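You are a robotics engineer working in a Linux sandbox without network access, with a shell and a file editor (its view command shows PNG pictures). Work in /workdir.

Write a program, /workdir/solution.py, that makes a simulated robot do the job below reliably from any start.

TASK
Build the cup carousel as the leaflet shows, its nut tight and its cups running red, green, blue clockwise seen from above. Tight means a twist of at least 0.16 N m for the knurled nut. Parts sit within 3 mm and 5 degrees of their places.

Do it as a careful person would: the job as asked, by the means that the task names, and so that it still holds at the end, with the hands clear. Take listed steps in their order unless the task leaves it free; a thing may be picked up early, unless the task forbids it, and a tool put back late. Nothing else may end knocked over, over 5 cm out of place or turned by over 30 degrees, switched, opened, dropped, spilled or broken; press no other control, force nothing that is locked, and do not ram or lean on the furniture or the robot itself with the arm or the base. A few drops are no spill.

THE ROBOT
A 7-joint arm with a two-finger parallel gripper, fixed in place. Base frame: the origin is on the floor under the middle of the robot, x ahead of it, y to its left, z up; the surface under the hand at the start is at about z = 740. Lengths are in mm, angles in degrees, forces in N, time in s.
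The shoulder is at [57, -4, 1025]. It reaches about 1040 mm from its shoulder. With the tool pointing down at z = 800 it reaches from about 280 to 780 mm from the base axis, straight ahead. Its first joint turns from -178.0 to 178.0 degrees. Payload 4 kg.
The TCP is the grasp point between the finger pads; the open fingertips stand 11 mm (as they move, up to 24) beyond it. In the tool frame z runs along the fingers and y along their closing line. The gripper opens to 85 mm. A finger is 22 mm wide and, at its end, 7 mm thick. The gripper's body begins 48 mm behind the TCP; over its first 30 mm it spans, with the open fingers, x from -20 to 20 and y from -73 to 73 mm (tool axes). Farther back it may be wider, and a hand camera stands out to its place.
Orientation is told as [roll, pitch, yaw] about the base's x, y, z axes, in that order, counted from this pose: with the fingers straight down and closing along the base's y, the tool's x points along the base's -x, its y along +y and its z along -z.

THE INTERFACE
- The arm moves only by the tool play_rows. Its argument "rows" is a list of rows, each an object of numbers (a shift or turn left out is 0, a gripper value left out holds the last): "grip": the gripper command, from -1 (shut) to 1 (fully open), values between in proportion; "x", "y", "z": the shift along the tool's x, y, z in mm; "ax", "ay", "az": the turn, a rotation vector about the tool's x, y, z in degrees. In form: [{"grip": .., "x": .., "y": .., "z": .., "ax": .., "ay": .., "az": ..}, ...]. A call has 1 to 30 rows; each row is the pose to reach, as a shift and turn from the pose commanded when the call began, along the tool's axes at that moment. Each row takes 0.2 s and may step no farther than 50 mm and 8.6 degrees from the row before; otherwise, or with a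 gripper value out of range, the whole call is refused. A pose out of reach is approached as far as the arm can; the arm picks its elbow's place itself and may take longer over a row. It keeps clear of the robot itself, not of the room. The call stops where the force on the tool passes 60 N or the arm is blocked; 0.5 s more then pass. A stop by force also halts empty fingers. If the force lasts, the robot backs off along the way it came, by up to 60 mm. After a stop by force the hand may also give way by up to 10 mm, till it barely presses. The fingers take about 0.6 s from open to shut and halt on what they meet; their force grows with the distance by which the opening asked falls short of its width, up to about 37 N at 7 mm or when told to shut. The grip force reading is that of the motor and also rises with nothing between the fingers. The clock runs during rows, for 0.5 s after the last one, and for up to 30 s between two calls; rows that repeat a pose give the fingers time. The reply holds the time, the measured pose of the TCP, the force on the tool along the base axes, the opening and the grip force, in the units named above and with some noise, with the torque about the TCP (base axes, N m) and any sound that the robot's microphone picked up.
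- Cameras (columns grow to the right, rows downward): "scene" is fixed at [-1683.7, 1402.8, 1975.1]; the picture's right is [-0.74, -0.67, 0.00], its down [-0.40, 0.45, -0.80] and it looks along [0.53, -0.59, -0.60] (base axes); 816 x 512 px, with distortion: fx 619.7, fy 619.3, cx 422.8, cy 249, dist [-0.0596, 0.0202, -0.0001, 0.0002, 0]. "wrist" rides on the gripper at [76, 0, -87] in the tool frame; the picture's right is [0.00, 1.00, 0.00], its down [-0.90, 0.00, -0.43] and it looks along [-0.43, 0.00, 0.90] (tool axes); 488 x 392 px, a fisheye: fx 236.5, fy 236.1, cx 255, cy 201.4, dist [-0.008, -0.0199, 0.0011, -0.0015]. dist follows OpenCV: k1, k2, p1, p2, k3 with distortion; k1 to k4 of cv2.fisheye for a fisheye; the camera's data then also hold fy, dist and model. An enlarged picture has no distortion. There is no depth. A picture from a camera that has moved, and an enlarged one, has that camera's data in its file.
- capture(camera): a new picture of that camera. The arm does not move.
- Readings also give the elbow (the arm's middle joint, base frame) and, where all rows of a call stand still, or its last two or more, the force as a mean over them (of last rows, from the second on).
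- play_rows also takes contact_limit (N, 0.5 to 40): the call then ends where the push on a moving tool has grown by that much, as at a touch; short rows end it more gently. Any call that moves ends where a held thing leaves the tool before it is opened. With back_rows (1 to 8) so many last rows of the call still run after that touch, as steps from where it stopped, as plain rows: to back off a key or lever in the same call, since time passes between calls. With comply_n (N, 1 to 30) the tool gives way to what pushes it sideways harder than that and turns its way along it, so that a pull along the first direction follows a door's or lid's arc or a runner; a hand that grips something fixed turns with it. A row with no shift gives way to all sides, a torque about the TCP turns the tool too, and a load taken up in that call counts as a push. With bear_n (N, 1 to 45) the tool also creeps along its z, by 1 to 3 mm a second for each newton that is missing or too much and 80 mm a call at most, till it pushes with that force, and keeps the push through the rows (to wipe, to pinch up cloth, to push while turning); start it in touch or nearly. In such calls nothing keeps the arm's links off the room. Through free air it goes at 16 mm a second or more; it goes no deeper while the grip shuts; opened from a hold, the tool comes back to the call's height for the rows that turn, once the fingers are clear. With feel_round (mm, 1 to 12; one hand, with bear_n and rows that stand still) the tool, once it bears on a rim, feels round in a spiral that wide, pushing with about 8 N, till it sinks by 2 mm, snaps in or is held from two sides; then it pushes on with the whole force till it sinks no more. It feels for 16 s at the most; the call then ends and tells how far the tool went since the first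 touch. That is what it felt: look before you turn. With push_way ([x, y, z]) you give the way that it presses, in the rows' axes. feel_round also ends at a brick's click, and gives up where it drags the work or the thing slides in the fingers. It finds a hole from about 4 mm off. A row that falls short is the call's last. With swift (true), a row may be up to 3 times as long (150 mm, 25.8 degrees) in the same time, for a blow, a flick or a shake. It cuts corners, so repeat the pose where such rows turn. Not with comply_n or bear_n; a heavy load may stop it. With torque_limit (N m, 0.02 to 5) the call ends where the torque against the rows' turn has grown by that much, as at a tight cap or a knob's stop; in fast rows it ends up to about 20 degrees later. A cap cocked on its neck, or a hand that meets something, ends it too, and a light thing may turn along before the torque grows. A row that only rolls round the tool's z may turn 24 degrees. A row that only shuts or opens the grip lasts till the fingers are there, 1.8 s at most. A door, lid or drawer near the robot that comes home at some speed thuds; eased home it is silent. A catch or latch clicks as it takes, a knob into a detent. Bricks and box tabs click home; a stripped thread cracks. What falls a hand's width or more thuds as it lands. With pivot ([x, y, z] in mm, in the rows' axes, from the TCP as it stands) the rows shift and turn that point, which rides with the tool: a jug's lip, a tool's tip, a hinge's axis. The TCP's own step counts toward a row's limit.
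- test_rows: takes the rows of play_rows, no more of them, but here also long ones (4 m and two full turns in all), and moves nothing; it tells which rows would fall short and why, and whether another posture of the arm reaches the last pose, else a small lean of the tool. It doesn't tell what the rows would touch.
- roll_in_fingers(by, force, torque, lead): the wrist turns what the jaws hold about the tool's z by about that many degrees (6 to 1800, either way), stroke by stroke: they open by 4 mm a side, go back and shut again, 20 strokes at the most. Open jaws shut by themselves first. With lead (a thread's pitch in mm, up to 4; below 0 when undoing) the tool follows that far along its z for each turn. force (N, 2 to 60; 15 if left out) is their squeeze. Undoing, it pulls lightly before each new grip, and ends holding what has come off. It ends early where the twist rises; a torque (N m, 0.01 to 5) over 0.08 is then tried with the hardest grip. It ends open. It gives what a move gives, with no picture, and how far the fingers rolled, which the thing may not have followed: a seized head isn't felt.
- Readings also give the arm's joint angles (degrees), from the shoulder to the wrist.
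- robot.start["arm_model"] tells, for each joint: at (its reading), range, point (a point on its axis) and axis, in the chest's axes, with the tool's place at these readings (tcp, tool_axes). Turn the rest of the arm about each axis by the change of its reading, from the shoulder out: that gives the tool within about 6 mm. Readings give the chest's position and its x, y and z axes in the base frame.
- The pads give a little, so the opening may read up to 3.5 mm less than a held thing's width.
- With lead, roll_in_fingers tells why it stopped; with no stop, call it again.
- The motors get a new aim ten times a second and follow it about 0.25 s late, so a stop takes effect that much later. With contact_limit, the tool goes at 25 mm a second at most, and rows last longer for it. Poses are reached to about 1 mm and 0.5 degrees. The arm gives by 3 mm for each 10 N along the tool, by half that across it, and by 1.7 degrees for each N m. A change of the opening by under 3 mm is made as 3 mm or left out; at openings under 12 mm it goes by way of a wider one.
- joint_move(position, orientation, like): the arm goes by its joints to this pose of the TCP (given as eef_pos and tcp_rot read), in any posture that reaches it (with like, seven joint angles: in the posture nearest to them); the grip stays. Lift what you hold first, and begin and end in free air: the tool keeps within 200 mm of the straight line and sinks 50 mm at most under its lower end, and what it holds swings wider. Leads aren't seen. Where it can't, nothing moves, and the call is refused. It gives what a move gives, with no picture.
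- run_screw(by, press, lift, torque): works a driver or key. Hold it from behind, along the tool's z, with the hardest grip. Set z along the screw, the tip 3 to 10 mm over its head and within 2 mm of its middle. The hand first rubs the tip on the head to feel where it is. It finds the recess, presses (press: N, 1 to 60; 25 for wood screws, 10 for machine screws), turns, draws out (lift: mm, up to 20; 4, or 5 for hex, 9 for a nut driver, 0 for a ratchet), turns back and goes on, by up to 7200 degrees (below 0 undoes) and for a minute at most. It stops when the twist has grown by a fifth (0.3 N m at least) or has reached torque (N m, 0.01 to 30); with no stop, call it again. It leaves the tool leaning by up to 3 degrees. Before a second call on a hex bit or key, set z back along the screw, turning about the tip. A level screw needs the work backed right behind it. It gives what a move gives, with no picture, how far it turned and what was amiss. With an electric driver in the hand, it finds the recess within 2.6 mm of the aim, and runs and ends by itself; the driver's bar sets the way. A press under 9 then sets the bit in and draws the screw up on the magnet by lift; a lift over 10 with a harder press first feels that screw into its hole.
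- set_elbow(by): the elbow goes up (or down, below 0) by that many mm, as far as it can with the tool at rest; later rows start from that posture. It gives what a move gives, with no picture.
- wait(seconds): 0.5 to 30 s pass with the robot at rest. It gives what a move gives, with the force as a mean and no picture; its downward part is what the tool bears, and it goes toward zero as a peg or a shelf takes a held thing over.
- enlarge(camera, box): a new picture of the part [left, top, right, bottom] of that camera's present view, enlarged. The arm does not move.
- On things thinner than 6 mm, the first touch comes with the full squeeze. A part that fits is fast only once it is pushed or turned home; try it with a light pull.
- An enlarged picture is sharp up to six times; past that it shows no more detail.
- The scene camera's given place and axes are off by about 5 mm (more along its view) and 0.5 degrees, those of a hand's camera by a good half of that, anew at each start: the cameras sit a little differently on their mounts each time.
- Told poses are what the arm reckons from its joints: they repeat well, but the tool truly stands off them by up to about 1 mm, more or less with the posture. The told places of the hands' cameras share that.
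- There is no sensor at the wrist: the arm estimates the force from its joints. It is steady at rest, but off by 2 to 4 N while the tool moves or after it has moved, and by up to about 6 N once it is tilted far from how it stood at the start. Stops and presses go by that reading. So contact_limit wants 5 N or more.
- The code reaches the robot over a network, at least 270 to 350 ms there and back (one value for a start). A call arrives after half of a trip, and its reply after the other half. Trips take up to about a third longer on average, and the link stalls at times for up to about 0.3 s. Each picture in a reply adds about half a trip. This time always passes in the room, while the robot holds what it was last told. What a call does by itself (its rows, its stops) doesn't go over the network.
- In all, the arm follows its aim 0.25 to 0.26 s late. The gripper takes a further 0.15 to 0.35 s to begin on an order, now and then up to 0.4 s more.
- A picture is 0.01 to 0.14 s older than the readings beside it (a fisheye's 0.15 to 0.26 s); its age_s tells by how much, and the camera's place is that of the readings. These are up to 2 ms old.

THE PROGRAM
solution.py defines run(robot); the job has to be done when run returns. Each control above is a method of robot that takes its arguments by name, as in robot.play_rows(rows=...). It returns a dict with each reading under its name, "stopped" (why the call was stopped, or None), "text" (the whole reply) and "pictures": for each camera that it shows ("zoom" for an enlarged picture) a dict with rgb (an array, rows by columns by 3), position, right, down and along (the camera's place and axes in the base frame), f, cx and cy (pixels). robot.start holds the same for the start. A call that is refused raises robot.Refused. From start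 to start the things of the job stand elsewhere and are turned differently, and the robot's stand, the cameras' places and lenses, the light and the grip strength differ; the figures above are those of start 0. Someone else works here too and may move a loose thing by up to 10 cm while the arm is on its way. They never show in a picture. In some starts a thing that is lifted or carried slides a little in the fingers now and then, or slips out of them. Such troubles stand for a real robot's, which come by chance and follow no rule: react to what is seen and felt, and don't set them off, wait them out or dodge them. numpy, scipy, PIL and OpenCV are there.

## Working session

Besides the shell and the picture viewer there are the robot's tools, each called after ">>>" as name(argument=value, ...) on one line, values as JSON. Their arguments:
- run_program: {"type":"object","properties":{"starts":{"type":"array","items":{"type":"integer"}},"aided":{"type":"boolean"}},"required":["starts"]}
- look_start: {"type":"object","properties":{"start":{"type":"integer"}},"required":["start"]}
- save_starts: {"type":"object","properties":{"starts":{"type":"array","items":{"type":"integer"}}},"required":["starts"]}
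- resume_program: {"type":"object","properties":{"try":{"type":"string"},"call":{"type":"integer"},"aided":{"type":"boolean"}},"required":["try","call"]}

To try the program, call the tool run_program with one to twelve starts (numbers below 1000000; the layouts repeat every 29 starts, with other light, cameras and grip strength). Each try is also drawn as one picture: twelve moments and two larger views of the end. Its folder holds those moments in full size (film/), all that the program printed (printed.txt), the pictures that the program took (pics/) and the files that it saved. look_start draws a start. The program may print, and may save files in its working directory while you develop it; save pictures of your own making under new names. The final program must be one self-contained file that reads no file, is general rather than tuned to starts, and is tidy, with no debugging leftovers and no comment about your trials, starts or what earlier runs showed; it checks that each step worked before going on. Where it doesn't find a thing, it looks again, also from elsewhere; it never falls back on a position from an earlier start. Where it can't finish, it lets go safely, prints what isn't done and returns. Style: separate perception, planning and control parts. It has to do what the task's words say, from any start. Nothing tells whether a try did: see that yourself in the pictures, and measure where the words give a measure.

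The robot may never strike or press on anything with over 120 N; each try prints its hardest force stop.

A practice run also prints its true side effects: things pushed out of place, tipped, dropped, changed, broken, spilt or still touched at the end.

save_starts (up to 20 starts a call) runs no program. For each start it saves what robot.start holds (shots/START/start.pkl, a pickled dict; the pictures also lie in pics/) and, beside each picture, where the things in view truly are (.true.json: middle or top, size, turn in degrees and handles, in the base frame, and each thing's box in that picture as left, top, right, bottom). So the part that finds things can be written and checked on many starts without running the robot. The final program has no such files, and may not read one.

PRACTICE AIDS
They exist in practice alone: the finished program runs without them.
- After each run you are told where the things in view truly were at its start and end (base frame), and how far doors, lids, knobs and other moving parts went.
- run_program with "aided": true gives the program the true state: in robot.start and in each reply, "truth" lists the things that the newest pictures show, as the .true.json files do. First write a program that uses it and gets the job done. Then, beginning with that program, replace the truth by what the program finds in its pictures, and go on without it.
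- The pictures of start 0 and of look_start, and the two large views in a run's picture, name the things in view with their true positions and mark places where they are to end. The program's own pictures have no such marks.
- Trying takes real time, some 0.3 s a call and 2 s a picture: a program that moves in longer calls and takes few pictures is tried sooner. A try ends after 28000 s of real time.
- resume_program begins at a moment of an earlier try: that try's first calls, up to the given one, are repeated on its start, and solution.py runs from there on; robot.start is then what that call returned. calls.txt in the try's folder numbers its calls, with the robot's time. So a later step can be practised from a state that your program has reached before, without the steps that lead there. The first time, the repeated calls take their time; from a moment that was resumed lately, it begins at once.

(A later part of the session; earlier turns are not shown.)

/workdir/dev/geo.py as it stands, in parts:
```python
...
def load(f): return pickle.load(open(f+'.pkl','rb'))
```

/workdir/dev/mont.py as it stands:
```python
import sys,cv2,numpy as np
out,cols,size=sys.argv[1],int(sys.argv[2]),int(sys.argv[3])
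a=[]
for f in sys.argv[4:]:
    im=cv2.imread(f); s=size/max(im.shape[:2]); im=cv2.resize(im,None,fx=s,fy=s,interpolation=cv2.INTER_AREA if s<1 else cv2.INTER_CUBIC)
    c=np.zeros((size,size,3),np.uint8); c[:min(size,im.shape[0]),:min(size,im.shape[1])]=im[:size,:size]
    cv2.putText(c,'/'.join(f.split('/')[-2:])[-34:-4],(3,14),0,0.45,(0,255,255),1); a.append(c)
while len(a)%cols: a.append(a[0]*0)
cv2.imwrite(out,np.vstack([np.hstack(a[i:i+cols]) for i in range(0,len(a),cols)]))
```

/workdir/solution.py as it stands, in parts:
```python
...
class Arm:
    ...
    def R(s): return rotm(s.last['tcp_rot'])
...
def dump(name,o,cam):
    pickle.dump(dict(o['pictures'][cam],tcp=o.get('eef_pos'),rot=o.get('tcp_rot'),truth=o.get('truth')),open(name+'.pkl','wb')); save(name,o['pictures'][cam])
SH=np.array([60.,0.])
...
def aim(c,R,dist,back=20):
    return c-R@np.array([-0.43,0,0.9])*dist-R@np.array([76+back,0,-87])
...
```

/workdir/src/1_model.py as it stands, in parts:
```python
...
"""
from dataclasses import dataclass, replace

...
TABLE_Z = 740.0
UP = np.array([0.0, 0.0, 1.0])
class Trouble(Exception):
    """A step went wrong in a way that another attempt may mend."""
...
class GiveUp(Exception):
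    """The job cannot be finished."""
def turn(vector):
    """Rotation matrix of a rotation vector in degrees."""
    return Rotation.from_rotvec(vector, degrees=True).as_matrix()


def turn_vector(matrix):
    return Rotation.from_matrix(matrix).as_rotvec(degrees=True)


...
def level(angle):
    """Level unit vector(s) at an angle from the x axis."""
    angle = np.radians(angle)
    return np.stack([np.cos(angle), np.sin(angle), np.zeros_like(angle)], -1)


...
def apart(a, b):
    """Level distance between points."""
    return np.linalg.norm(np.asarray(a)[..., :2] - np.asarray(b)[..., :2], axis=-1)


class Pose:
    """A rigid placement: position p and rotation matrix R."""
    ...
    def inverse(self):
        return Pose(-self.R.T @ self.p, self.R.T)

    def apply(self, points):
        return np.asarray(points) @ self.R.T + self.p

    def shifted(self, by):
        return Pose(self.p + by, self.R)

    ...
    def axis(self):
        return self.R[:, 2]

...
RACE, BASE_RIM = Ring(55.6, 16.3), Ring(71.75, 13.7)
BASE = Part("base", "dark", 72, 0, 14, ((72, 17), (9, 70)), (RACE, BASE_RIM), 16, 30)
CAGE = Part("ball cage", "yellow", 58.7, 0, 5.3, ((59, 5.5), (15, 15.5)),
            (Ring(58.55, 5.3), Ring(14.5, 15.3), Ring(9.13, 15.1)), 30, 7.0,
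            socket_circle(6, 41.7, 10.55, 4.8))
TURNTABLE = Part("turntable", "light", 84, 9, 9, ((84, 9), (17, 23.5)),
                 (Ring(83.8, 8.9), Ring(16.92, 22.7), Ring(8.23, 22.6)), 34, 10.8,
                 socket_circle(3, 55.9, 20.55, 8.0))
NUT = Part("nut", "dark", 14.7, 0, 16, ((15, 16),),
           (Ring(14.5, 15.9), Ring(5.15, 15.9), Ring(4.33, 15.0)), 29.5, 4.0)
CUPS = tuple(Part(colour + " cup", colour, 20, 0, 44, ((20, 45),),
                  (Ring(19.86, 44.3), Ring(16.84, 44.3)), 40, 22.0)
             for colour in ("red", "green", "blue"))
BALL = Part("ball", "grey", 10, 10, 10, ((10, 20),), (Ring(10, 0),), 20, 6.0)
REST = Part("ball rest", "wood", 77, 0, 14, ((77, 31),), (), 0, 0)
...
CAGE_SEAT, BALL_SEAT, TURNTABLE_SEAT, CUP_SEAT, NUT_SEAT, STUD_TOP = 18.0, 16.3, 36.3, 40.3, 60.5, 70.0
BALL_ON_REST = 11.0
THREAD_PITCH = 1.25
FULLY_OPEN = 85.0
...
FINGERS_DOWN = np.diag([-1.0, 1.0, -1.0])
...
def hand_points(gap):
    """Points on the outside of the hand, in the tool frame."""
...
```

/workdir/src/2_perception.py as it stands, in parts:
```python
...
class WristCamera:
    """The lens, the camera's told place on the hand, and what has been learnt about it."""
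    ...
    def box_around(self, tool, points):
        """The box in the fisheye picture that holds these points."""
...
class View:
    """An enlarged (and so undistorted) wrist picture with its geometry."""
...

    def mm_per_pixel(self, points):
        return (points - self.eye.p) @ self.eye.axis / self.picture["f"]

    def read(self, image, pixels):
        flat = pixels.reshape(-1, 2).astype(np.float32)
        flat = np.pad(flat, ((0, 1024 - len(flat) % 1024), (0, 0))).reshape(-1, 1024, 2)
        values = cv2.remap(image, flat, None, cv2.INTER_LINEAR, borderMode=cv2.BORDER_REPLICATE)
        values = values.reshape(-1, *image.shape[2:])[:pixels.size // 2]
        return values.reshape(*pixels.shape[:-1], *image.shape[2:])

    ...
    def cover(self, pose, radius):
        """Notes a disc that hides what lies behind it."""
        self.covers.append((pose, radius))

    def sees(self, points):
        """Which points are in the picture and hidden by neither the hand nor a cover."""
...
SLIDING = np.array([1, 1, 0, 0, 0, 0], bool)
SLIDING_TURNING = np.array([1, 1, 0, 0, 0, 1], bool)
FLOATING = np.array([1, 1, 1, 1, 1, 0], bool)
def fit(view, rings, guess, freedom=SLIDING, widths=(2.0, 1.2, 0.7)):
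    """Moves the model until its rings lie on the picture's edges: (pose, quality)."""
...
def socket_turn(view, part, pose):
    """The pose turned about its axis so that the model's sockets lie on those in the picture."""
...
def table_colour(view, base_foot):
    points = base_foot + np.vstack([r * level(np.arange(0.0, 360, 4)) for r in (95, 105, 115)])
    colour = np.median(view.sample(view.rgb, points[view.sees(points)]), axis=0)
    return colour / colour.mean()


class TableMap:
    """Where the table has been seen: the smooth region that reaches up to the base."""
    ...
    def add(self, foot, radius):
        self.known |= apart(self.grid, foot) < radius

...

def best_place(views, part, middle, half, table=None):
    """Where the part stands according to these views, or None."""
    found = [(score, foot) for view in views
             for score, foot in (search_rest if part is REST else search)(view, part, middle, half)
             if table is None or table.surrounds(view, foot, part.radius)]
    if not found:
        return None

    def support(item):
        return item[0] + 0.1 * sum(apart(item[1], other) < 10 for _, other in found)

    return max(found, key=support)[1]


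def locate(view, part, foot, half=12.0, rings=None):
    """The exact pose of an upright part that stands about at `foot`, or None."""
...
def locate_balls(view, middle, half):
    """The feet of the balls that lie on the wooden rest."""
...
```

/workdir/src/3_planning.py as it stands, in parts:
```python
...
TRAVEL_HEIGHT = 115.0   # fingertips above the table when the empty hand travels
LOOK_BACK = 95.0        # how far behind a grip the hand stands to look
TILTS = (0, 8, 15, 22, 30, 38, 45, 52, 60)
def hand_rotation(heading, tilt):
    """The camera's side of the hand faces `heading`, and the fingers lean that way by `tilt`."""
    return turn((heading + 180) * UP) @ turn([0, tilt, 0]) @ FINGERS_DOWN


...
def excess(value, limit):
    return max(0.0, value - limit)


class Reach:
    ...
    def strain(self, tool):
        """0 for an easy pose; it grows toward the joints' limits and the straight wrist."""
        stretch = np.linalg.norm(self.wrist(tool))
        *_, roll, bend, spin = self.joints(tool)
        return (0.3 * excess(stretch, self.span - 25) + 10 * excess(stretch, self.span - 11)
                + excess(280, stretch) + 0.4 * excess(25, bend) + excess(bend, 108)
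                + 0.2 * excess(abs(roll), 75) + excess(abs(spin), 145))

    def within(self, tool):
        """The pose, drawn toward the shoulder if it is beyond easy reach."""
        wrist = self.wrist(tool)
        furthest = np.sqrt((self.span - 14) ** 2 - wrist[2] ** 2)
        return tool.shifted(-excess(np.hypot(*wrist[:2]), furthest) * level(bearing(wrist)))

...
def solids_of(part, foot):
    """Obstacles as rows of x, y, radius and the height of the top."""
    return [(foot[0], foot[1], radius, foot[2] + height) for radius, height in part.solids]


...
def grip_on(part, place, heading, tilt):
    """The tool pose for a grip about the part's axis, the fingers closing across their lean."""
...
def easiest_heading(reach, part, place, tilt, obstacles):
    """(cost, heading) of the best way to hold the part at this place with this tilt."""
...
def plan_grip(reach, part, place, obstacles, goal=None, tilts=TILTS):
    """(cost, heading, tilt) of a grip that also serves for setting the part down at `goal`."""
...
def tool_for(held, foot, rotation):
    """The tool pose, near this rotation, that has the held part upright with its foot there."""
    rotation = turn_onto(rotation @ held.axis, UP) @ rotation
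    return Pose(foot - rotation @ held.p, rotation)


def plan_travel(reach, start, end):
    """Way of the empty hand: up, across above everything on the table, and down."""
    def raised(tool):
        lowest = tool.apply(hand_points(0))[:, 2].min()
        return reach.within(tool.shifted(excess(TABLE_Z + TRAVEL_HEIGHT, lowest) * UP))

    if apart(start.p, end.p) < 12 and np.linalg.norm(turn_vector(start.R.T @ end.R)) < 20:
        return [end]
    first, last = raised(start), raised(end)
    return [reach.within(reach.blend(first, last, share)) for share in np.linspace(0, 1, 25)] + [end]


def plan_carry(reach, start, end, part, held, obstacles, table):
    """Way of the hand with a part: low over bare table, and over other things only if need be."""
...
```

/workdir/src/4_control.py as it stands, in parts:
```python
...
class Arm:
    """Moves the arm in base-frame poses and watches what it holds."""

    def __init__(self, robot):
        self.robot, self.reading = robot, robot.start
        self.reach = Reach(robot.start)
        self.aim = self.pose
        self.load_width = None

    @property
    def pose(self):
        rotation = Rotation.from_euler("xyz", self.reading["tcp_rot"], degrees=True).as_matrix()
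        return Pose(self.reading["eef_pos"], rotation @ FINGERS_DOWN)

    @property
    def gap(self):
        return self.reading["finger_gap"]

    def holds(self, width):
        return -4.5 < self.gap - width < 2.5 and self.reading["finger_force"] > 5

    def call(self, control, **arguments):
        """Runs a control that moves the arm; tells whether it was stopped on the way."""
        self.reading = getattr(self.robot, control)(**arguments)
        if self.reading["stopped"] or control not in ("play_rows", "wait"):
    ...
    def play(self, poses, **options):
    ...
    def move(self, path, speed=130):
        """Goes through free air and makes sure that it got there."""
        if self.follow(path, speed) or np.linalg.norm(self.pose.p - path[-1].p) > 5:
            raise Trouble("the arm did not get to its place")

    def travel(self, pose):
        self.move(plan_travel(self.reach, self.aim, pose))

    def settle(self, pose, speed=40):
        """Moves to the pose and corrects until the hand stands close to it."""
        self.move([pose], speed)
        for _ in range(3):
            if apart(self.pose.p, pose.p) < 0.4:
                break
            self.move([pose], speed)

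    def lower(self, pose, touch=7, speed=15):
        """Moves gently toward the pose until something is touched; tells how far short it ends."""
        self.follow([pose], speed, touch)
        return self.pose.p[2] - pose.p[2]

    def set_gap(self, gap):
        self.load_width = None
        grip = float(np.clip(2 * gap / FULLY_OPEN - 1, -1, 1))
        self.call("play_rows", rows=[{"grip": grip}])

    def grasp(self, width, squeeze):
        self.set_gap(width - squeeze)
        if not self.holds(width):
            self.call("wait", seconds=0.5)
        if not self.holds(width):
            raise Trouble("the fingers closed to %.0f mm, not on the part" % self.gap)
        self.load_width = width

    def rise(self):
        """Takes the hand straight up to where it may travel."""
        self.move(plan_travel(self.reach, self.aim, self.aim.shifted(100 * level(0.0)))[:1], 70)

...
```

View /tmp/m.png

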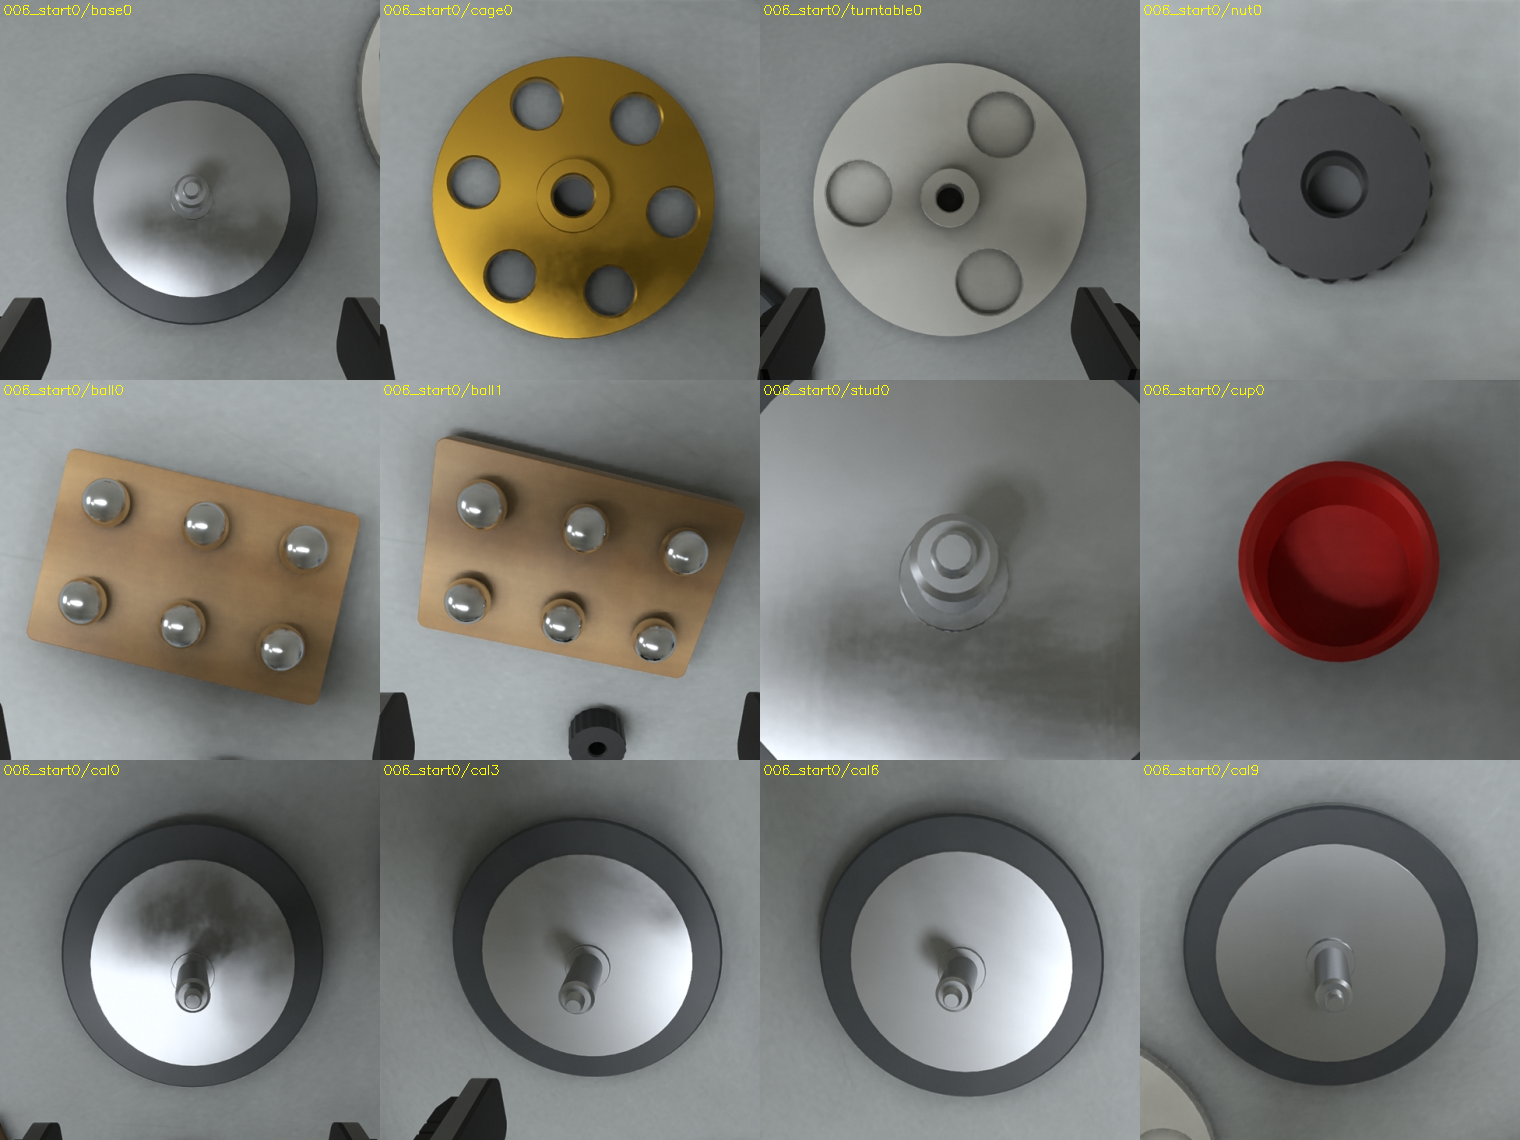

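```bash
cd /workdir && python3 - <<'EOF'
import re
p='src/1_model.py'; s=open(p).read()
s=s.replace("from dataclasses import dataclass, replace","from dataclasses import dataclass")
open(p,'w').write(s)
p='src/2_perception.py'; s=open(p).read()
s=s.replace('''    def mm_per_pixel(self, points):''','''    @property
    def middle(self):
        """The point on the table in the middle of the picture."""
        offset = np.array(self.rgb.shape[1::-1]) / 2 - [self.picture["cx"], self.picture["cy"]]
        ray = self.eye.R @ np.r_[offset, self.picture["f"]]
        return self.eye.p + ray * (TABLE_Z - self.eye.p[2]) / ray[2]

    def mm_per_pixel(self, points):''')
s=s.replace('''def best_place(views, part, middle, half, table=None):
    """Where the part stands according to these views, or None."""
    found = [(score, foot) for view in views
             for score, foot in (search_rest if part is REST else search)(view, part, middle, half)
''','''def best_place(views, part, table=None, middle=None, half=450):
    """Where the part stands on the table according to these views, or None."""
    finder = search_rest if part is REST else search
    found = [(score, foot) for view in views
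             for score, foot in finder(view, part, view.middle if middle is None else middle, half)
''')
open(p,'w').write(s)
p='src/3_planning.py'; s=open(p).read()
s=s.replace('''def plan_travel(reach, start, end):
    """Way of the empty hand: up, across above everything on the table, and down."""
    def raised(tool):
        lowest = tool.apply(hand_points(0))[:, 2].min()
        return reach.within(tool.shifted(excess(TABLE_Z + TRAVEL_HEIGHT, lowest) * UP))

    if apart(start.p, end.p) < 12 and np.linalg.norm(turn_vector(start.R.T @ end.R)) < 20:
        return [end]
    first, last = raised(start), raised(end)
''','''def raised(reach, tool, height=TRAVEL_HEIGHT):
    """The pose lifted until all of the hand is this high above the table."""
    lowest = tool.apply(hand_points(0))[:, 2].min()
    return reach.within(tool.shifted(excess(TABLE_Z + height, lowest) * UP))


def plan_look(reach, target, distance, offset=0):
    """A pose from which the camera looks down on the target, leaning only as far as need be."""
    def option(tilt):
        rotation = hand_rotation(reach.azimuth(target) + offset, tilt)
        wanted = Pose(target - distance * rotation[:, 2], rotation)
        pose = reach.within(wanted)
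        return reach.strain(pose) + 0.3 * apart(pose.p, wanted.p) + 0.2 * tilt, tilt, pose

    return min(option(tilt) for tilt in (TILTS if offset == 0 else (0,)))[2]


def plan_travel(reach, start, end):
    """Way of the empty hand: up, across above everything on the table, and down."""
    if apart(start.p, end.p) < 12 and np.linalg.norm(turn_vector(start.R.T @ end.R)) < 20:
        return [end]
    first, last = raised(reach, start), raised(reach, end)
''')
open(p,'w').write(s)
p='src/4_control.py'; s=open(p).read()
i=s.index("    def rise(self):")
s=s[:i]+'''    def rise(self, height=TRAVEL_HEIGHT):
        self.move([raised(self.reach, self.aim, height)], 70)

    def is_tangled(self):
        joints = self.reading["joint angles"]
        return abs(joints[2]) > 60 or abs(joints[4]) > 95 or joints[5] < 5

    def untangle(self, azimuth):
        """Brings the elbow up, with the hand high above everything on the table."""
        self.rise(CLEAR_HEIGHT)
        pose = overview(self.reach, azimuth)
        orientation = Rotation.from_matrix(pose.R @ FINGERS_DOWN).as_euler("xyz", degrees=True)
        self.call("joint_move", position=pose.p.tolist(), orientation=orientation.tolist(),
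                  like=self.reach.joints(pose).tolist())
'''
s=s.replace('''    def travel(self, pose):
''','''    def travel(self, pose):
        if self.is_tangled():
            self.untangle(self.reach.azimuth(pose.p))
''')
open(p,'w').write(s)
p='src/3_planning.py'; s=open(p).read()
s=s.replace('''LOOK_BACK = 95.0 ''','''CLEAR_HEIGHT = 335.0    # and when it has to clear the leaflet as well
LOOK_BACK = 95.0 ''')
s=s.replace('''def plan_look(''','''def overview(reach, azimuth, distance=390, tilt=30):
    """A high pose from which the camera sees a wide stretch of the table."""
    spot = np.r_[reach.shoulder[:2], TABLE_Z + CLEAR_HEIGHT + 25] + distance * level(azimuth)
    return Pose(spot, hand_rotation(azimuth, tilt))


def plan_look(''')
open(p,'w').write(s)
EOF
cat > src/5_job.py <<'EOF'


# ======================================================================================
# The job
# ======================================================================================

LOOSE_PARTS = (CAGE, REST, TURNTABLE, NUT) + CUPS
SWEEPS = (((65, 35, 5, -25), 390, 30), ((-50, -20, 10, 40, 70, 100), 430, 12), ((90, 60, 30, 0, -30, -60), 470, 38))
NUT_TORQUE = 0.3
ATTEMPTS = 6


class Scout:
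    """Takes the camera to where it is needed and keeps track of where things are."""

    def __init__(self, robot, arm):
        self.robot, self.arm, self.reach = robot, arm, arm.reach
        self.camera = WristCamera(robot.start["pictures"]["wrist"], arm.pose)
        self.base = self.table = None
        self.loose = {}

    def picture(self, points):
        box = self.camera.box_around(self.arm.pose, points)
        return View(self.robot.enlarge(camera="wrist", box=box)["pictures"]["zoom"], self.camera, self.arm.gap)

    def look(self, foot, radius, height=0.0):
        rim = foot + radius * level(np.arange(0.0, 360, 20))
        return self.picture(np.vstack([rim, rim + height * UP]))

    def sweep(self, azimuths, distance, tilt):
        views = []
        for azimuth in azimuths:
            self.arm.travel(overview(self.reach, azimuth, distance, tilt))
            window = [(-56, -19, 100), (56, -19, 100), (0, -101, 100), (0, 23, 100)]
            views.append(self.picture((self.arm.pose @ self.camera.on_tool).apply(window)))
        return views

    def survey(self):
        """Finds the base, the bare table round it and all loose parts."""
        views = []
        for sweep in SWEEPS:
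            views += self.sweep(*sweep)
            self.base = best_place(views, BASE)
            if self.base is None:
                continue
            self.camera.white = table_colour(min(views, key=lambda view: apart(view.middle, self.base)), self.base)
            self.table = TableMap(views, self.base)
            self.table.add(self.base, BASE.radius + 20)
            for part in LOOSE_PARTS:
                self.note(part, best_place(views, part, self.table))
            if len(self.loose) == len(LOOSE_PARTS):
                return
        missing = [part.name for part in LOOSE_PARTS if part not in self.loose]
        raise GiveUp("could not find: " + (BASE.name if self.base is None else ", ".join(missing)))

    def note(self, part, foot):
        if foot is not None:
            self.loose[part] = foot
            self.table.add(foot, part.radius + 12)

    def calibrate(self):
        """Learns how the camera sits on the hand by looking at the base from several sides."""
        views, feet = [], []
        for offset, distance in ((0, 135), (120, 135), (60, 230), (-60, 230), (-120, 135)):
            self.arm.travel(plan_look(self.reach, self.base, distance, offset))
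            view = self.look(self.base, BASE.radius + 25, 20)
            pose = locate(view, BASE, self.base, 20, (RACE,))
            if pose is None:
                self.find(BASE)
                raise Trouble("the base was not where it had been seen")
            views.append(view)
            feet.append(pose.p)
        correction, base, misfit = calibrate(views, feet)
        if misfit > 0.8:
            raise Trouble("the views of the base disagree")
        self.camera.correction, self.base = correction, base

    def find(self, part):
        """Looks for a part that is not where it was: first nearby, then all over the table."""
        last = self.base if part is BASE else self.loose[part]
        self.arm.set_gap(FULLY_OPEN)
        self.arm.travel(plan_look(self.reach, last, 240))
        foot = best_place([self.look(last, 220)], part, self.table, last, 200)
        for sweep in SWEEPS:
            if foot is None:
                foot = best_place(self.sweep(*sweep), part, self.table)
        if foot is None:
            raise GiveUp("the %s cannot be found" % part.name)
        if part is BASE:
            self.base = foot
        else:
            self.note(part, foot)

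    def refresh(self, view):
        """Follows the loose parts in this view that have been moved."""
        for part, foot in self.loose.items():
            if view.sees(foot + part.radius * level(np.arange(0.0, 360, 45))).all():
                near = best_place([view], part, None, foot, part.radius + 20 if part is REST else 15)
                self.note(part, best_place([view], part, self.table, foot, 170) if near is None else near)

    def held_pose(self, view, part, held):
        """The part's pose in the tool frame as the picture shows it, else as it was gripped."""
        tries = [fit(view, part.rings, (view.tool @ held).shifted(-sag * UP), FLOATING, (3.0, 1.5, 0.8, 0.5))
                 for sag in (0, 3, 6)]
        pose, quality = max(tries, key=lambda item: item[1])
        if quality < 0.45:
            raise Trouble("the %s does not sit in the fingers as it should" % part.name)
        return view.tool.inverse() @ pose


class Builder:
    """The steps of the leaflet."""

    def __init__(self, robot):
        self.arm = Arm(robot)
        self.reach, self.scout = self.arm.reach, Scout(robot, self.arm)
        self.mounted = []       # (part, foot) of what is on the base, measured from the base's foot
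        self.load = None        # (part, its pose in the tool frame)

    # ---- handling ----

    def obstacles(self, but=None):
        things = [(BASE, self.scout.base), *self.scout.loose.items()]
        things += [(part, self.scout.base + foot) for part, foot in self.mounted]
        return [solid for part, foot in things if part is not but or part is BALL for solid in solids_of(part, foot)]

    def pick(self, part, goal, tilts=TILTS):
        """Takes a part from the table with a grip that suits the goal; returns the grip's tilt."""
        arm, scout = self.arm, self.scout
        for _ in range(ATTEMPTS):
            foot = scout.loose[part]
            _, heading, tilt = plan_grip(self.reach, part, Pose(foot), self.obstacles(part), goal, tilts)
            grip = grip_on(part, Pose(foot), heading, tilt)
            arm.set_gap(FULLY_OPEN)
            arm.travel(self.reach.within(grip.shifted(-LOOK_BACK * grip.axis + 25 * np.sin(np.radians(tilt)) * UP)))
            scout.refresh(scout.look(foot, 190))
            if apart(scout.loose[part], foot) > 15:
                continue
            place = locate(scout.look(foot, part.radius + 22, part.height), part, scout.loose[part])
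            if place is None:
                scout.find(part)
            elif self.take(part, place, self.obstacles(part), tilt):
                return tilt
        raise Trouble("the %s could not be picked up" % part.name)

    def take(self, part, place, obstacles, tilt):
        """Closes in on a part, checks that it is still there, and grips it."""
        arm = self.arm
        _, heading = easiest_heading(self.reach, part, place, tilt, obstacles)
        grip = grip_on(part, place, heading, tilt)
        back = (part.height - part.grip_low + 14) / grip.axis[2] * grip.axis
        arm.set_gap(part.grip_width + 14)
        arm.travel(grip.shifted(back + 25 * UP))
        arm.move([grip.shifted(back)], 60)
        view = self.scout.look(place.p, part.radius + 14, part.height)
        if part is BALL:
            place = next((Pose(foot) for foot in locate_balls(view, place.p, 6)), None)
        else:
            place = locate(view, part, place.p, 6)
        if place is None:
            return False
        grip = grip_on(part, place, heading, tilt)
        arm.move([grip.shifted(back)], 40)
        if arm.lower(grip, speed=22) > 2.5:
            raise Trouble("the fingers met something on the way down to the %s" % part.name)
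        arm.grasp(part.grip_width, 5 if part in CUPS else part.grip_width)
        held = arm.pose.inverse() @ place
        self.load = part, held.shifted([0, -held.p[1], 0])
        return True

    def carry(self, foot, heading, tilt):
        part, held = self.load
        end = tool_for(held, foot, hand_rotation(heading, tilt))
        path = plan_carry(self.reach, self.arm.aim, end, part, held, self.obstacles(part), self.scout.table)
        self.arm.move(path[:1], 40)
        self.arm.move(path[1:], 70)

    def holding_at(self, foot):
        return tool_for(self.load[1], foot, self.arm.aim.R)

    def release(self, extra=12):
        part, _ = self.load
        self.load = None
        self.arm.set_gap(part.grip_width + extra)
        self.arm.move([self.arm.aim.shifted(-20 * self.arm.aim.axis + 25 * UP)], 50)

    def look_at_carousel(self, height):
        self.arm.travel(plan_look(self.reach, self.scout.base + height * UP, 140))
        self.arm.set_gap(FULLY_OPEN)
        return self.scout.look(self.scout.base, TURNTABLE.radius + 20, height + 20)

    # ---- steps ----

    def get_ready(self):
        if self.scout.table is None:
            self.scout.survey()
        self.scout.calibrate()

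    def mount_disc(self, part, seat):
        """Slides the cage or the turntable down the spindle."""
        arm, scout = self.arm, self.scout
        tilt = self.pick(part, scout.base + seat * UP)
        _, heading = easiest_heading(self.reach, part, Pose(scout.base + seat * UP), tilt, self.obstacles(part))
        self.carry(scout.base + (STUD_TOP + 10) * UP - (part.radius - 10) * level(heading), heading, tilt)
        foot = (arm.pose @ self.load[1]).p
        view = scout.picture(np.vstack([middle + radius * level(np.arange(0.0, 360, 20)) for middle, radius in
                                        ((foot, part.radius + 8), (scout.base, BASE.radius + 12))]))
        self.load = part, scout.held_pose(view, part, self.load[1])
        view.cover(view.tool @ self.load[1], part.radius + 3)
        base, quality = fit(view, (BASE_RIM,) if self.mounted else BASE.rings, Pose(scout.base))
        if quality < 0.4:
            raise Trouble("the base is not where it was")
        scout.base = base.p
        arm.move([self.holding_at(scout.base + (STUD_TOP + 8) * UP)], 60)
        arm.settle(self.holding_at(scout.base + (STUD_TOP + 3) * UP))
        short = arm.lower(self.holding_at(scout.base + (seat - 3) * UP), 9) - 3
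        if short > 3:
            raise Trouble("the %s stuck %.0f mm above its seat" % (part.name, short))
        self.release()
        del scout.loose[part]
        self.mounted.append((part, seat * UP))
        self.socket_feet(self.look_at_carousel(seat), part, seat)

    def socket_feet(self, view, part, seat):
        """Where the holes or pockets of the mounted cage or turntable are, counter-clockwise."""
        guess = Pose(self.scout.base + seat * UP)
        pose, _ = fit(view, part.rings[:1], guess, SLIDING, (3.0, 1.5))
        pose, quality = fit(view, part.rings[:1] + part.sockets, socket_turn(view, part, pose), SLIDING_TURNING)
        if quality < 0.35:
            raise Trouble("the %s is not seen on the base" % part.name)
        return pose.apply([(ring.x, ring.y, 0) for ring in part.sockets])

    def mount_ball(self):
        arm, scout = self.arm, self.scout
        holes = self.socket_feet(self.look_at_carousel(CAGE_SEAT), CAGE, CAGE_SEAT)
        filled = [scout.base + foot for part, foot in self.mounted if part is BALL]
        holes = [hole for hole in holes if all(apart(hole, foot) > 20 for foot in filled)]
        hole = max(holes, key=lambda hole: apart(hole, scout.loose[REST]))
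        hole[2] = TABLE_Z + BALL_SEAT
        arm.travel(plan_look(self.reach, scout.loose[REST], 150))
        scout.refresh(scout.look(scout.loose[REST], 200))
        feet = locate_balls(scout.look(scout.loose[REST], 90, 30), scout.loose[REST] + BALL_ON_REST * UP, 65)
        if not feet:
            scout.find(REST)
            raise Trouble("no ball is seen on the rest")
        feet.sort(key=lambda foot: apart(foot, scout.base))
        around = self.obstacles(REST) + [solid for foot in feet[1:] for solid in solids_of(BALL, foot)]
        _, _, tilt = plan_grip(self.reach, BALL, Pose(feet[0]), around, hole)
        if not self.take(BALL, Pose(feet[0]), around, tilt):
            raise Trouble("the ball is no longer there")
        _, heading = easiest_heading(self.reach, BALL, Pose(hole), tilt, self.obstacles())
        self.carry(hole + 22 * UP, heading, tilt)
        holes = self.socket_feet(scout.look(scout.base + CAGE_SEAT * UP, CAGE.radius + 12, 10), CAGE, CAGE_SEAT)
        hole[:2] = holes[apart(holes, hole).argmin(), :2]
        arm.settle(self.holding_at(hole + 10 * UP))
        if arm.lower(self.holding_at(hole + 1.5 * UP), 6) > 3:
            raise Trouble("the ball did not go into its hole")
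        self.release(8)
        self.mounted.append((BALL, hole - scout.base))

    def mount_nut(self):
        arm, scout = self.arm, self.scout
        top = scout.base + STUD_TOP * UP
        self.pick(NUT, top, (0,))
        heading = self.reach.azimuth(top) + 120
        self.carry(top + 10 * UP - 22 * level(heading), heading, 0)
        view = scout.look((arm.pose @ self.load[1]).p, 28, NUT.height)
        self.load = NUT, scout.held_pose(view, NUT, self.load[1])
        scout.look(scout.base + TURNTABLE_SEAT * UP, 95, 30)
        arm.move([self.holding_at(top + 8 * UP)], 40)
        arm.settle(self.holding_at(top + 3 * UP))
        arm.lower(self.holding_at(top - 6 * UP), 6, 6)
        scout.look(top, 35, 20)
        start = arm.aim
        arm.play([Pose(start.p, turn(-20 * row * UP) @ start.R) for row in range(1, 13)], bear_n=5)
        arm.aim, arm.load_width, self.load = arm.pose, None, None
        for _ in range(4):
            arm.call("roll_in_fingers", by=1800, force=15, torque=NUT_TORQUE, lead=THREAD_PITCH)
            scout.look(top, 35, 20)
            if arm.reading["stopped"]:
                break
        arm.rise()
        del scout.loose[NUT]
        self.mounted.append((NUT, NUT_SEAT * UP))

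    def mount_cup(self, cup):
        arm, scout = self.arm, self.scout
        pockets = self.socket_feet(self.look_at_carousel(TURNTABLE_SEAT), TURNTABLE, TURNTABLE_SEAT)
        placed = [scout.base + foot for part, foot in self.mounted if part in CUPS]
        index = apart(pockets, placed[-1]).argmin() - 1 if placed else apart(pockets, self.reach.shoulder).argmax()
        pocket = np.r_[pockets[index, :2], TABLE_Z + CUP_SEAT]
        tilt = self.pick(cup, pocket)
        _, heading = easiest_heading(self.reach, cup, Pose(pocket), tilt, self.obstacles(cup))
        self.carry(pocket + 18 * UP, heading, tilt)
        view = scout.look((arm.pose @ self.load[1]).p, 32, cup.height)
        self.load = cup, scout.held_pose(view, cup, self.load[1])
        view = scout.look(scout.base + TURNTABLE_SEAT * UP, TURNTABLE.radius + 10, 10)
        for height in (0, 15, 30, 45):
            view.cover((view.tool @ self.load[1]).shifted(height * UP), cup.radius + 2)
        pockets = self.socket_feet(view, TURNTABLE, TURNTABLE_SEAT)
        pocket[:2] = pockets[apart(pockets, pocket).argmin(), :2]
        arm.settle(self.holding_at(pocket + 8 * UP))
        short = arm.lower(self.holding_at(pocket - 3 * UP), 6, 8) - 3
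        if short > 2.5:
            raise Trouble("the %s stuck %.0f mm above its seat" % (cup.name, short))
        self.release()
        del scout.loose[cup]
        self.mounted.append((cup, pocket - scout.base))

    def finish(self):
        self.look_at_carousel(TURNTABLE_SEAT)
        self.arm.rise(200)

    def steps(self):
        return ([("finding the parts", self.get_ready),
                 ("the ball cage", lambda: self.mount_disc(CAGE, CAGE_SEAT))]
                + [("ball %d" % number, self.mount_ball) for number in range(1, 7)]
                + [("the turntable", lambda: self.mount_disc(TURNTABLE, TURNTABLE_SEAT)),
                   ("the nut", self.mount_nut)]
                + [("the " + cup.name, lambda cup=cup: self.mount_cup(cup)) for cup in CUPS]
                + [("the last check", self.finish)])

    def let_go(self):
        if self.load is not None and self.arm.load_width is not None:
            raise GiveUp("stopped while holding")
        self.load = None
        self.arm.aim = self.arm.pose
        self.arm.rise()

    def attempt(self, name, step):
        for _ in range(ATTEMPTS):
            try:
                return step()
            except Trouble as trouble:
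                print("%s: %s" % (name, trouble))
                self.let_go()
        raise GiveUp("too many attempts failed")


def run(robot):
    builder = Builder(robot)
    steps = builder.steps()
    for index, (name, step) in enumerate(steps):
        try:
            builder.attempt(name, step)
        except (GiveUp, robot.Refused) as reason:
            print("Stopped (%s). Not done: %s." % (reason, ", ".join(name for name, _ in steps[index:])))
            return
    print("The carousel is built.")
EOF
cat > dev/debug.py <<'EOF'


# ---- development layer ----
import pickle as _pk, traceback as _tb, time as _tm
_L = open("log.txt", "w")
def LOG(*a):
    print(*[np.round(x, 2).tolist() if isinstance(x, np.ndarray) else round(x, 2) if isinstance(x, float) else x for x in a], file=_L, flush=True)
def _ps(p): return "None" if p is None else "%s lean %.1f" % (np.round(p.p, 2).tolist(), p.lean)
class _Rob:
    def __init__(s, r): s.r = r; s.start = r.start; s.Refused = r.Refused; s.n = 0; s.k = 0; s.truth = None
    def __getattr__(s, name):
        def f(**k):
            import inspect
            who = "<".join(fr.function for fr in inspect.stack(0)[1:9] if fr.function not in ("call", "play", "follow", "picture", "<lambda>", "attempt", "run", "_run", "w", "<module>"))
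            o = getattr(s.r, name)(**k); s.n += 1
            if name == "enlarge":
                s.k += 1
                pic = dict(o["pictures"]["zoom"]); pic.pop("rgb")
                _META[s.n] = dict(pic=pic, gap=_B[0].arm.gap, corr=_B[0].scout.camera.correction.copy(), white=_B[0].scout.camera.white.copy(), who=who,
                                  base=_B[0].scout.base, load=None if _B[0].load is None else (_B[0].load[0].name, _B[0].load[1].p, _B[0].load[1].R), truth=o.get("truth"))
                cv2.imwrite("v%03d.png" % s.n, o["pictures"]["zoom"]["rgb"][..., ::-1])
                LOG("#%d" % s.n, "PIC", k["box"], who)
            else:
                kk = {a: (b if a != "rows" else len(b) if "grip" not in b[0] else b[0]) for a, b in k.items() if a not in ("position", "orientation", "like")}
                LOG("#%d" % s.n, o.get("clock"), name[:4], kk, o["eef_pos"], "F", o["contact_force"], "g", o["finger_gap"], o["finger_force"], "j", [round(j) for j in o["joint angles"]], (o["stopped"] or "")[:70], who)
                lines = [l for l in o["text"].split("\n") if l.split(":")[0] not in ("clock", "eef_pos", "tcp_rot", "contact_force", "ft_torque", "finger_gap", "finger_force", "joint angles", "elbow", "chest position", "chest axes", "joints allow a turn about the tool's z of") and not l.startswith("stopped in row")]
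                if lines: LOG("    TEXT", lines, o["ft_torque"], [x for x in o if x not in ("stopped","text","clock", "eef_pos", "tcp_rot", "contact_force", "ft_torque", "finger_gap", "finger_force", "joint angles", "elbow", "chest position", "chest axes", "joints allow a turn about the tool's z of","pictures","truth")])
            return o
        return f
_META, _B = {}, []
def _wrap(name, show):
    f = globals()[name]
    def w(*a, **k):
        r = f(*a, **k)
        try: LOG("   ", name, show(r, *a, **k))
        except Exception as e: LOG("   ", name, "?", repr(e))
        return r
    globals()[name] = w
_wrap("fit", lambda r, v, rings, g, *a, **k: "r%.0f n%d %s d=%s q=%.2f" % (rings[0].radius, len(rings), _ps(r[0]), np.round(r[0].p - g.p, 2).tolist(), r[1]))
_wrap("calibrate", lambda r, *a: (np.round(r[0], 2).tolist(), np.round(r[1], 2).tolist(), round(r[2], 2)))
_wrap("best_place", lambda r, v, p, *a: (p.name, None if r is None else np.round(r[:2]).tolist()))
_wrap("plan_grip", lambda r, re, p, *a: (p.name, np.round(r, 1).tolist()))
_wrap("plan_carry", lambda r, re, s, e, p, held, *a: [np.round(t.apply(held.p) - [0, 0, 740]).astype(int).tolist() for t in r[::5]])
_init = Builder.__init__
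def _binit(s, r): _init(s, r); _B.append(s)
Builder.__init__ = _binit
_att = Builder.attempt
def _battempt(s, name, step):
    def w():
        LOG("=====", name)
        try: return step()
        except Trouble as t: LOG("!!!!!", name, repr(t)); raise
    return _att(s, name, w)
Builder.attempt = _battempt
_run = run
def run(robot):
    r = _Rob(robot); t0 = _tm.process_time()
    try: _run(r)
    except Exception: print(_tb.format_exc()[-900:])
    _pk.dump(dict(meta=_META, lens={k: v for k, v in robot.start["pictures"]["wrist"].items()}, tool=(robot.start["eef_pos"], robot.start["tcp_rot"])), open("meta.pkl", "wb"))
    print("calls", r.n, "pics", r.k, "clock", _B[0].arm.reading["clock"], "cpu %.0f" % (_tm.process_time() - t0))
EOF
cat > build.sh <<'EOF'
#!/bin/bash
cd /workdir
if [ "$1" = final ]; then cat src/[1-9]*.py > solution.py; else cat src/[1-9]*.py dev/debug.py > solution.py; fi
python3 -c "import ast;ast.parse(open('solution.py').read())" && (python3 -m pyflakes solution.py 2>/dev/null; wc -l solution.py)
EOF
chmod +x build.sh && ./build.sh
```

```text
1307 solution.py
```

>>> run_program(starts=[0,1], aided=true)

```text
start 0: the program ran to its end; ended at 78 s after 46 calls; force stops 0; side effects: none; picture: runs/010_start0/film.png
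truly, at the start (base frame, mm): carousel base middle [577.0, 318.0, 775.0], turned -132.0 degrees; ball cage middle [453.0, 550.0, 748.0], turned -44.0 degrees; bearing ball middle [301.0, 420.0, 761.0], turned -49.0 degrees; bearing ball middle [329.0, 388.0, 761.0], turned -49.0 degrees; bearing ball middle [356.0, 357.0, 761.0], turned -49.0 degrees; bearing ball middle [332.0, 447.0, 761.0], turned -49.0 degrees; bearing ball middle [360.0, 416.0, 761.0], turned -49.0 degrees; bearing ball middle [388.0, 384.0, 761.0], turned -49.0 degrees; turntable middle [729.0, 197.0, 752.0], turned -48.0 degrees; sorting cup middle [477.0, 140.0, 762.0], turned 80.0 degrees; sorting cup middle [566.0, 88.0, 762.0], turned 165.0 degrees; sorting cup middle [430.0, 258.0, 762.0], turned -156.0 degrees; knurled nut middle [299.0, 316.0, 748.0], turned 38.0 degrees
truly, at the end (base frame, mm): carousel base middle [577.0, 318.0, 775.0], turned -132.0 degrees; ball cage middle [453.0, 550.0, 748.0], turned -44.0 degrees; bearing ball middle [301.0, 420.0, 761.0], turned -49.0 degrees; bearing ball middle [329.0, 388.0, 761.0], turned -49.0 degrees; bearing ball middle [332.0, 447.0, 761.0], turned -49.0 degrees; bearing ball middle [360.0, 416.0, 761.0], turned -49.0 degrees; bearing ball middle [388.0, 384.0, 761.0], turned -49.0 degrees; turntable middle [729.0, 197.0, 752.0], turned -48.0 degrees; sorting cup middle [477.0, 140.0, 762.0], turned 80.0 degrees; sorting cup middle [566.0, 88.0, 762.0], turned 165.0 degrees; sorting cup middle [430.0, 258.0, 762.0], turned -156.0 degrees; knurled nut middle [299.0, 316.0, 748.0], turned 38.0 degrees; leaflet middle [687.0, 586.0, 873.0], turned -47.0 degrees; ball rest middle [344.0, 402.0, 747.0], turned -49.0 degrees
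finding the parts: the base was not where it had been seen
finding the parts: the base was not where it had been seen
finding the parts: the base was not where it had been seen
finding the parts: the base was not where it had been seen
finding the parts: the base was not where it had been seen
finding the parts: the base was not where it had been seen
Stopped (too many attempts failed). Not done: finding the parts, the ball cage, ball 1, ball 2, ball 3, ball 4, ball 5, ball 6, the turntable, the nut, the red cup, the green cup, the blue cup, the last check.
calls 46 pics 16 clock 78.2 cpu 4

start 1: the program ran to its end; ended at 106 s after 54 calls; force stops 0; side effects: none; picture: runs/010_start1/film.png
truly, at the start (base frame, mm): carousel base middle [558.0, 304.0, 775.0], turned -133.0 degrees; ball cage middle [444.0, 508.0, 748.0], turned 29.0 degrees; bearing ball middle [283.0, 296.0, 761.0], turned -46.0 degrees; bearing ball middle [312.0, 265.0, 761.0], turned -46.0 degrees; bearing ball middle [342.0, 235.0, 761.0], turned -46.0 degrees; bearing ball middle [313.0, 325.0, 761.0], turned -46.0 degrees; bearing ball middle [343.0, 295.0, 761.0], turned -46.0 degrees; bearing ball middle [372.0, 265.0, 761.0], turned -46.0 degrees; turntable middle [745.0, 174.0, 752.0], turned -46.0 degrees; sorting cup middle [621.0, 13.0, 762.0], turned 175.0 degrees; sorting cup middle [433.0, 227.0, 762.0], turned 50.0 degrees; sorting cup middle [229.0, 425.0, 762.0], turned 83.0 degrees; knurled nut middle [487.0, 146.0, 748.0], turned -25.0 degrees; ball rest middle [327.0, 280.0, 747.0], turned -46.0 degrees
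truly, at the end (base frame, mm): carousel base middle [558.0, 304.0, 775.0], turned -133.0 degrees; ball cage middle [444.0, 508.0, 748.0], turned 29.0 degrees; bearing ball middle [283.0, 296.0, 761.0], turned -46.0 degrees; bearing ball middle [312.0, 265.0, 761.0], turned -46.0 degrees; bearing ball middle [342.0, 235.0, 761.0], turned -46.0 degrees; bearing ball middle [343.0, 295.0, 761.0], turned -46.0 degrees; bearing ball middle [372.0, 265.0, 761.0], turned -46.0 degrees; turntable middle [745.0, 174.0, 752.0], turned -46.0 degrees; sorting cup middle [621.0, 13.0, 762.0], turned 175.0 degrees; sorting cup middle [433.0, 227.0, 762.0], turned 50.0 degrees; sorting cup middle [229.0, 425.0, 762.0], turned 83.0 degrees; knurled nut middle [487.0, 146.0, 748.0], turned -25.0 degrees; ball rest middle [327.0, 280.0, 747.0], turned -46.0 degrees; leaflet middle [694.0, 597.0, 873.0], turned -43.0 degrees
finding the parts: the base was not where it had been seen
finding the parts: the base was not where it had been seen
finding the parts: the base was not where it had been seen
finding the parts: the base was not where it had been seen
finding the parts: the base was not where it had been seen
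finding the parts: the base was not where it had been seen
Stopped (too many attempts failed). Not done: finding the parts, the ball cage, ball 1, ball 2, ball 3, ball 4, ball 5, ball 6, the turntable, the nut, the red cup, the green cup, the blue cup, the last check.
calls 54 pics 20 clock 105.9 cpu 5
```

```bash
cd /workdir && wc -l src/*; cut -c1-230 runs/010_start0/log.txt | head -40; python3 dev/mont.py /tmp/m.png 4 380 $(ls runs/010_start0/v*.png | head -8)
```

```text
  176 src/1_model.py
  376 src/2_perception.py
  215 src/3_planning.py
  130 src/4_control.py
  349 src/5_job.py
 1246 total
===== finding the parts
#1 2.6 play {'rows': 9} [541.1, 17.8, 1098.8] F [0.8, 0.8, -1.3] g 85.3 0.2 j [-32, 41, -78, 66, 41, 101, 147]  move<rise<untangle<travel<sweep
#2 11.0 join {} [225.0, 354.0, 1099.8] F [2.3, 1.4, -1.3] g 85.3 0.0 j [62, -9, -2, 112, -1, 47, 1]  untangle<travel<sweep<survey<get_ready
#3 12.5 play {'rows': 3} [223.9, 353.5, 1100.2] F [2.3, 2.0, -0.5] g 85.3 0.1 j [62, -10, -2, 113, -1, 47, 1]  move<travel<sweep<survey<get_ready
#4 PIC [133, 14, 376, 256] sweep<survey<get_ready<_battempt
#5 15.9 play {'rows': 9} [379.9, 222.9, 1100.0] F [0.3, 1.9, 1.1] g 85.3 0.1 j [47, -10, 10, 113, 3, 47, -3]  move<travel<sweep<survey<get_ready
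#6 PIC [133, 14, 376, 256] sweep<survey<get_ready<_battempt
#7 19.2 play {'rows': 9} [448.0, 34.2, 1099.8] F [0.5, 1.7, -1.3] g 85.3 0.1 j [34, -12, 24, 114, 9, 47, -9]  move<travel<sweep<survey<get_ready
#8 PIC [133, 14, 376, 256] sweep<survey<get_ready<_battempt
#9 22.5 play {'rows': 9} [413.4, -164.9, 1100.1] F [-0.8, 0.1, -1.7] g 85.3 0.1 j [20, -14, 35, 114, 16, 49, -16]  move<travel<sweep<survey<get_ready
#10 PIC [133, 14, 376, 256] sweep<survey<get_ready<_battempt
    best_place ('base', [578.0, 320.0])
    best_place ('ball cage', [453.0, 550.0])
    best_place ('ball rest', [347.0, 399.0])
    best_place ('turntable', [729.0, 198.0])
    best_place ('nut', [300.0, 318.0])
    best_place ('red cup', [479.0, 139.0])
    best_place ('green cup', [568.0, 87.0])
    best_place ('blue cup', [433.0, 258.0])
#11 31.9 play {'rows': 23} [579.1, 320.3, 873.9] F [-0.4, -0.1, 0.0] g 85.3 0.0 j [38, 49, 14, 63, -11, 69, 7]  move<travel<calibrate<get_ready
#12 PIC [151, 71, 356, 266] look<calibrate<get_ready<_battempt
    fit r56 n1 [579.63, 318.19, 740.0] lean 0.0 d=[-0.74, -0.09, 0.0] q=0.39
#13 33.6 play {'rows': {'grip': 1.0}} [579.1, 320.2, 874.0] F [-0.5, -0.2, 0.1] g 85.3 0.1 j [38, 49, 14, 63, -11, 69, 7]  set_gap<find<calibrate<get_ready<_battempt
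    TEXT ['mean force: [-0.4, -0.19, 0.08]'] [-0.01, -0.06, 0.1] ['mean force']
#14 35.6 play {'rows': 6} [578.5, 319.6, 979.3] F [0.9, 0.8, -1.5] g 85.3 0.1 j [37, 45, 14, 52, -10, 84, 6]  move<travel<find<calibrate<get_ready
#15 PIC [113, 0, 393, 271] look<find<calibrate<get_ready<_battempt
    best_place ('base', [580.0, 319.0])
!!!!! finding the parts Trouble('the base was not where it had been seen')
#16 37.8 play {'rows': 3} [578.3, 319.9, 979.2] F [0.9, 0.6, -1.6] g 85.3 0.0 j [37, 45, 14, 52, -10, 84, 6]  move<rise<let_go<_battempt
    TEXT ['mean force: [0.99, 0.69, -1.62]'] [0.03, 0.16, -0.09] ['mean force']
===== finding the parts
#17 40.0 play {'rows': 6} [579.4, 319.4, 874.6] F [1.4, 0.2, 0.2] g 85.3 0.0 j [37, 49, 13, 63, -10, 69, 6]  move<travel<calibrate<get_ready
#18 PIC [152, 70, 357, 264] look<calibrate<get_ready<_battempt
    fit r56 n1 [579.73, 318.54, 740.0] lean 0.0 d=[-0.71, 0.2, 0.0] q=0.42
#19 41.7 play {'rows': {'grip': 1.0}} [579.5, 319.4, 875.0] F [1.3, 0.4, 0.1] g 85.3 0.0 j [37, 49, 13, 63, -10, 69, 6]  set_gap<find<calibrate<get_ready<_battempt
    TEXT ['mean force: [1.51, 0.26, 0.19]'] [0.1, 0.29, -0.01] ['mean force']
#20 43.8 play {'rows': 6} [579.3, 319.1, 980.4] F [0.2, 1.1, -1.9] g 85.3 0.1 j [37, 45, 15, 51, -10, 85, 5]  move<travel<find<calibrate<get_ready
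#21 PIC [114, 0, 393, 270] look<find<calibrate<get_ready<_battempt
    best_place ('base', [580.0, 319.0])
!!!!! finding the parts Trouble('the base was not where it had been seen')
```

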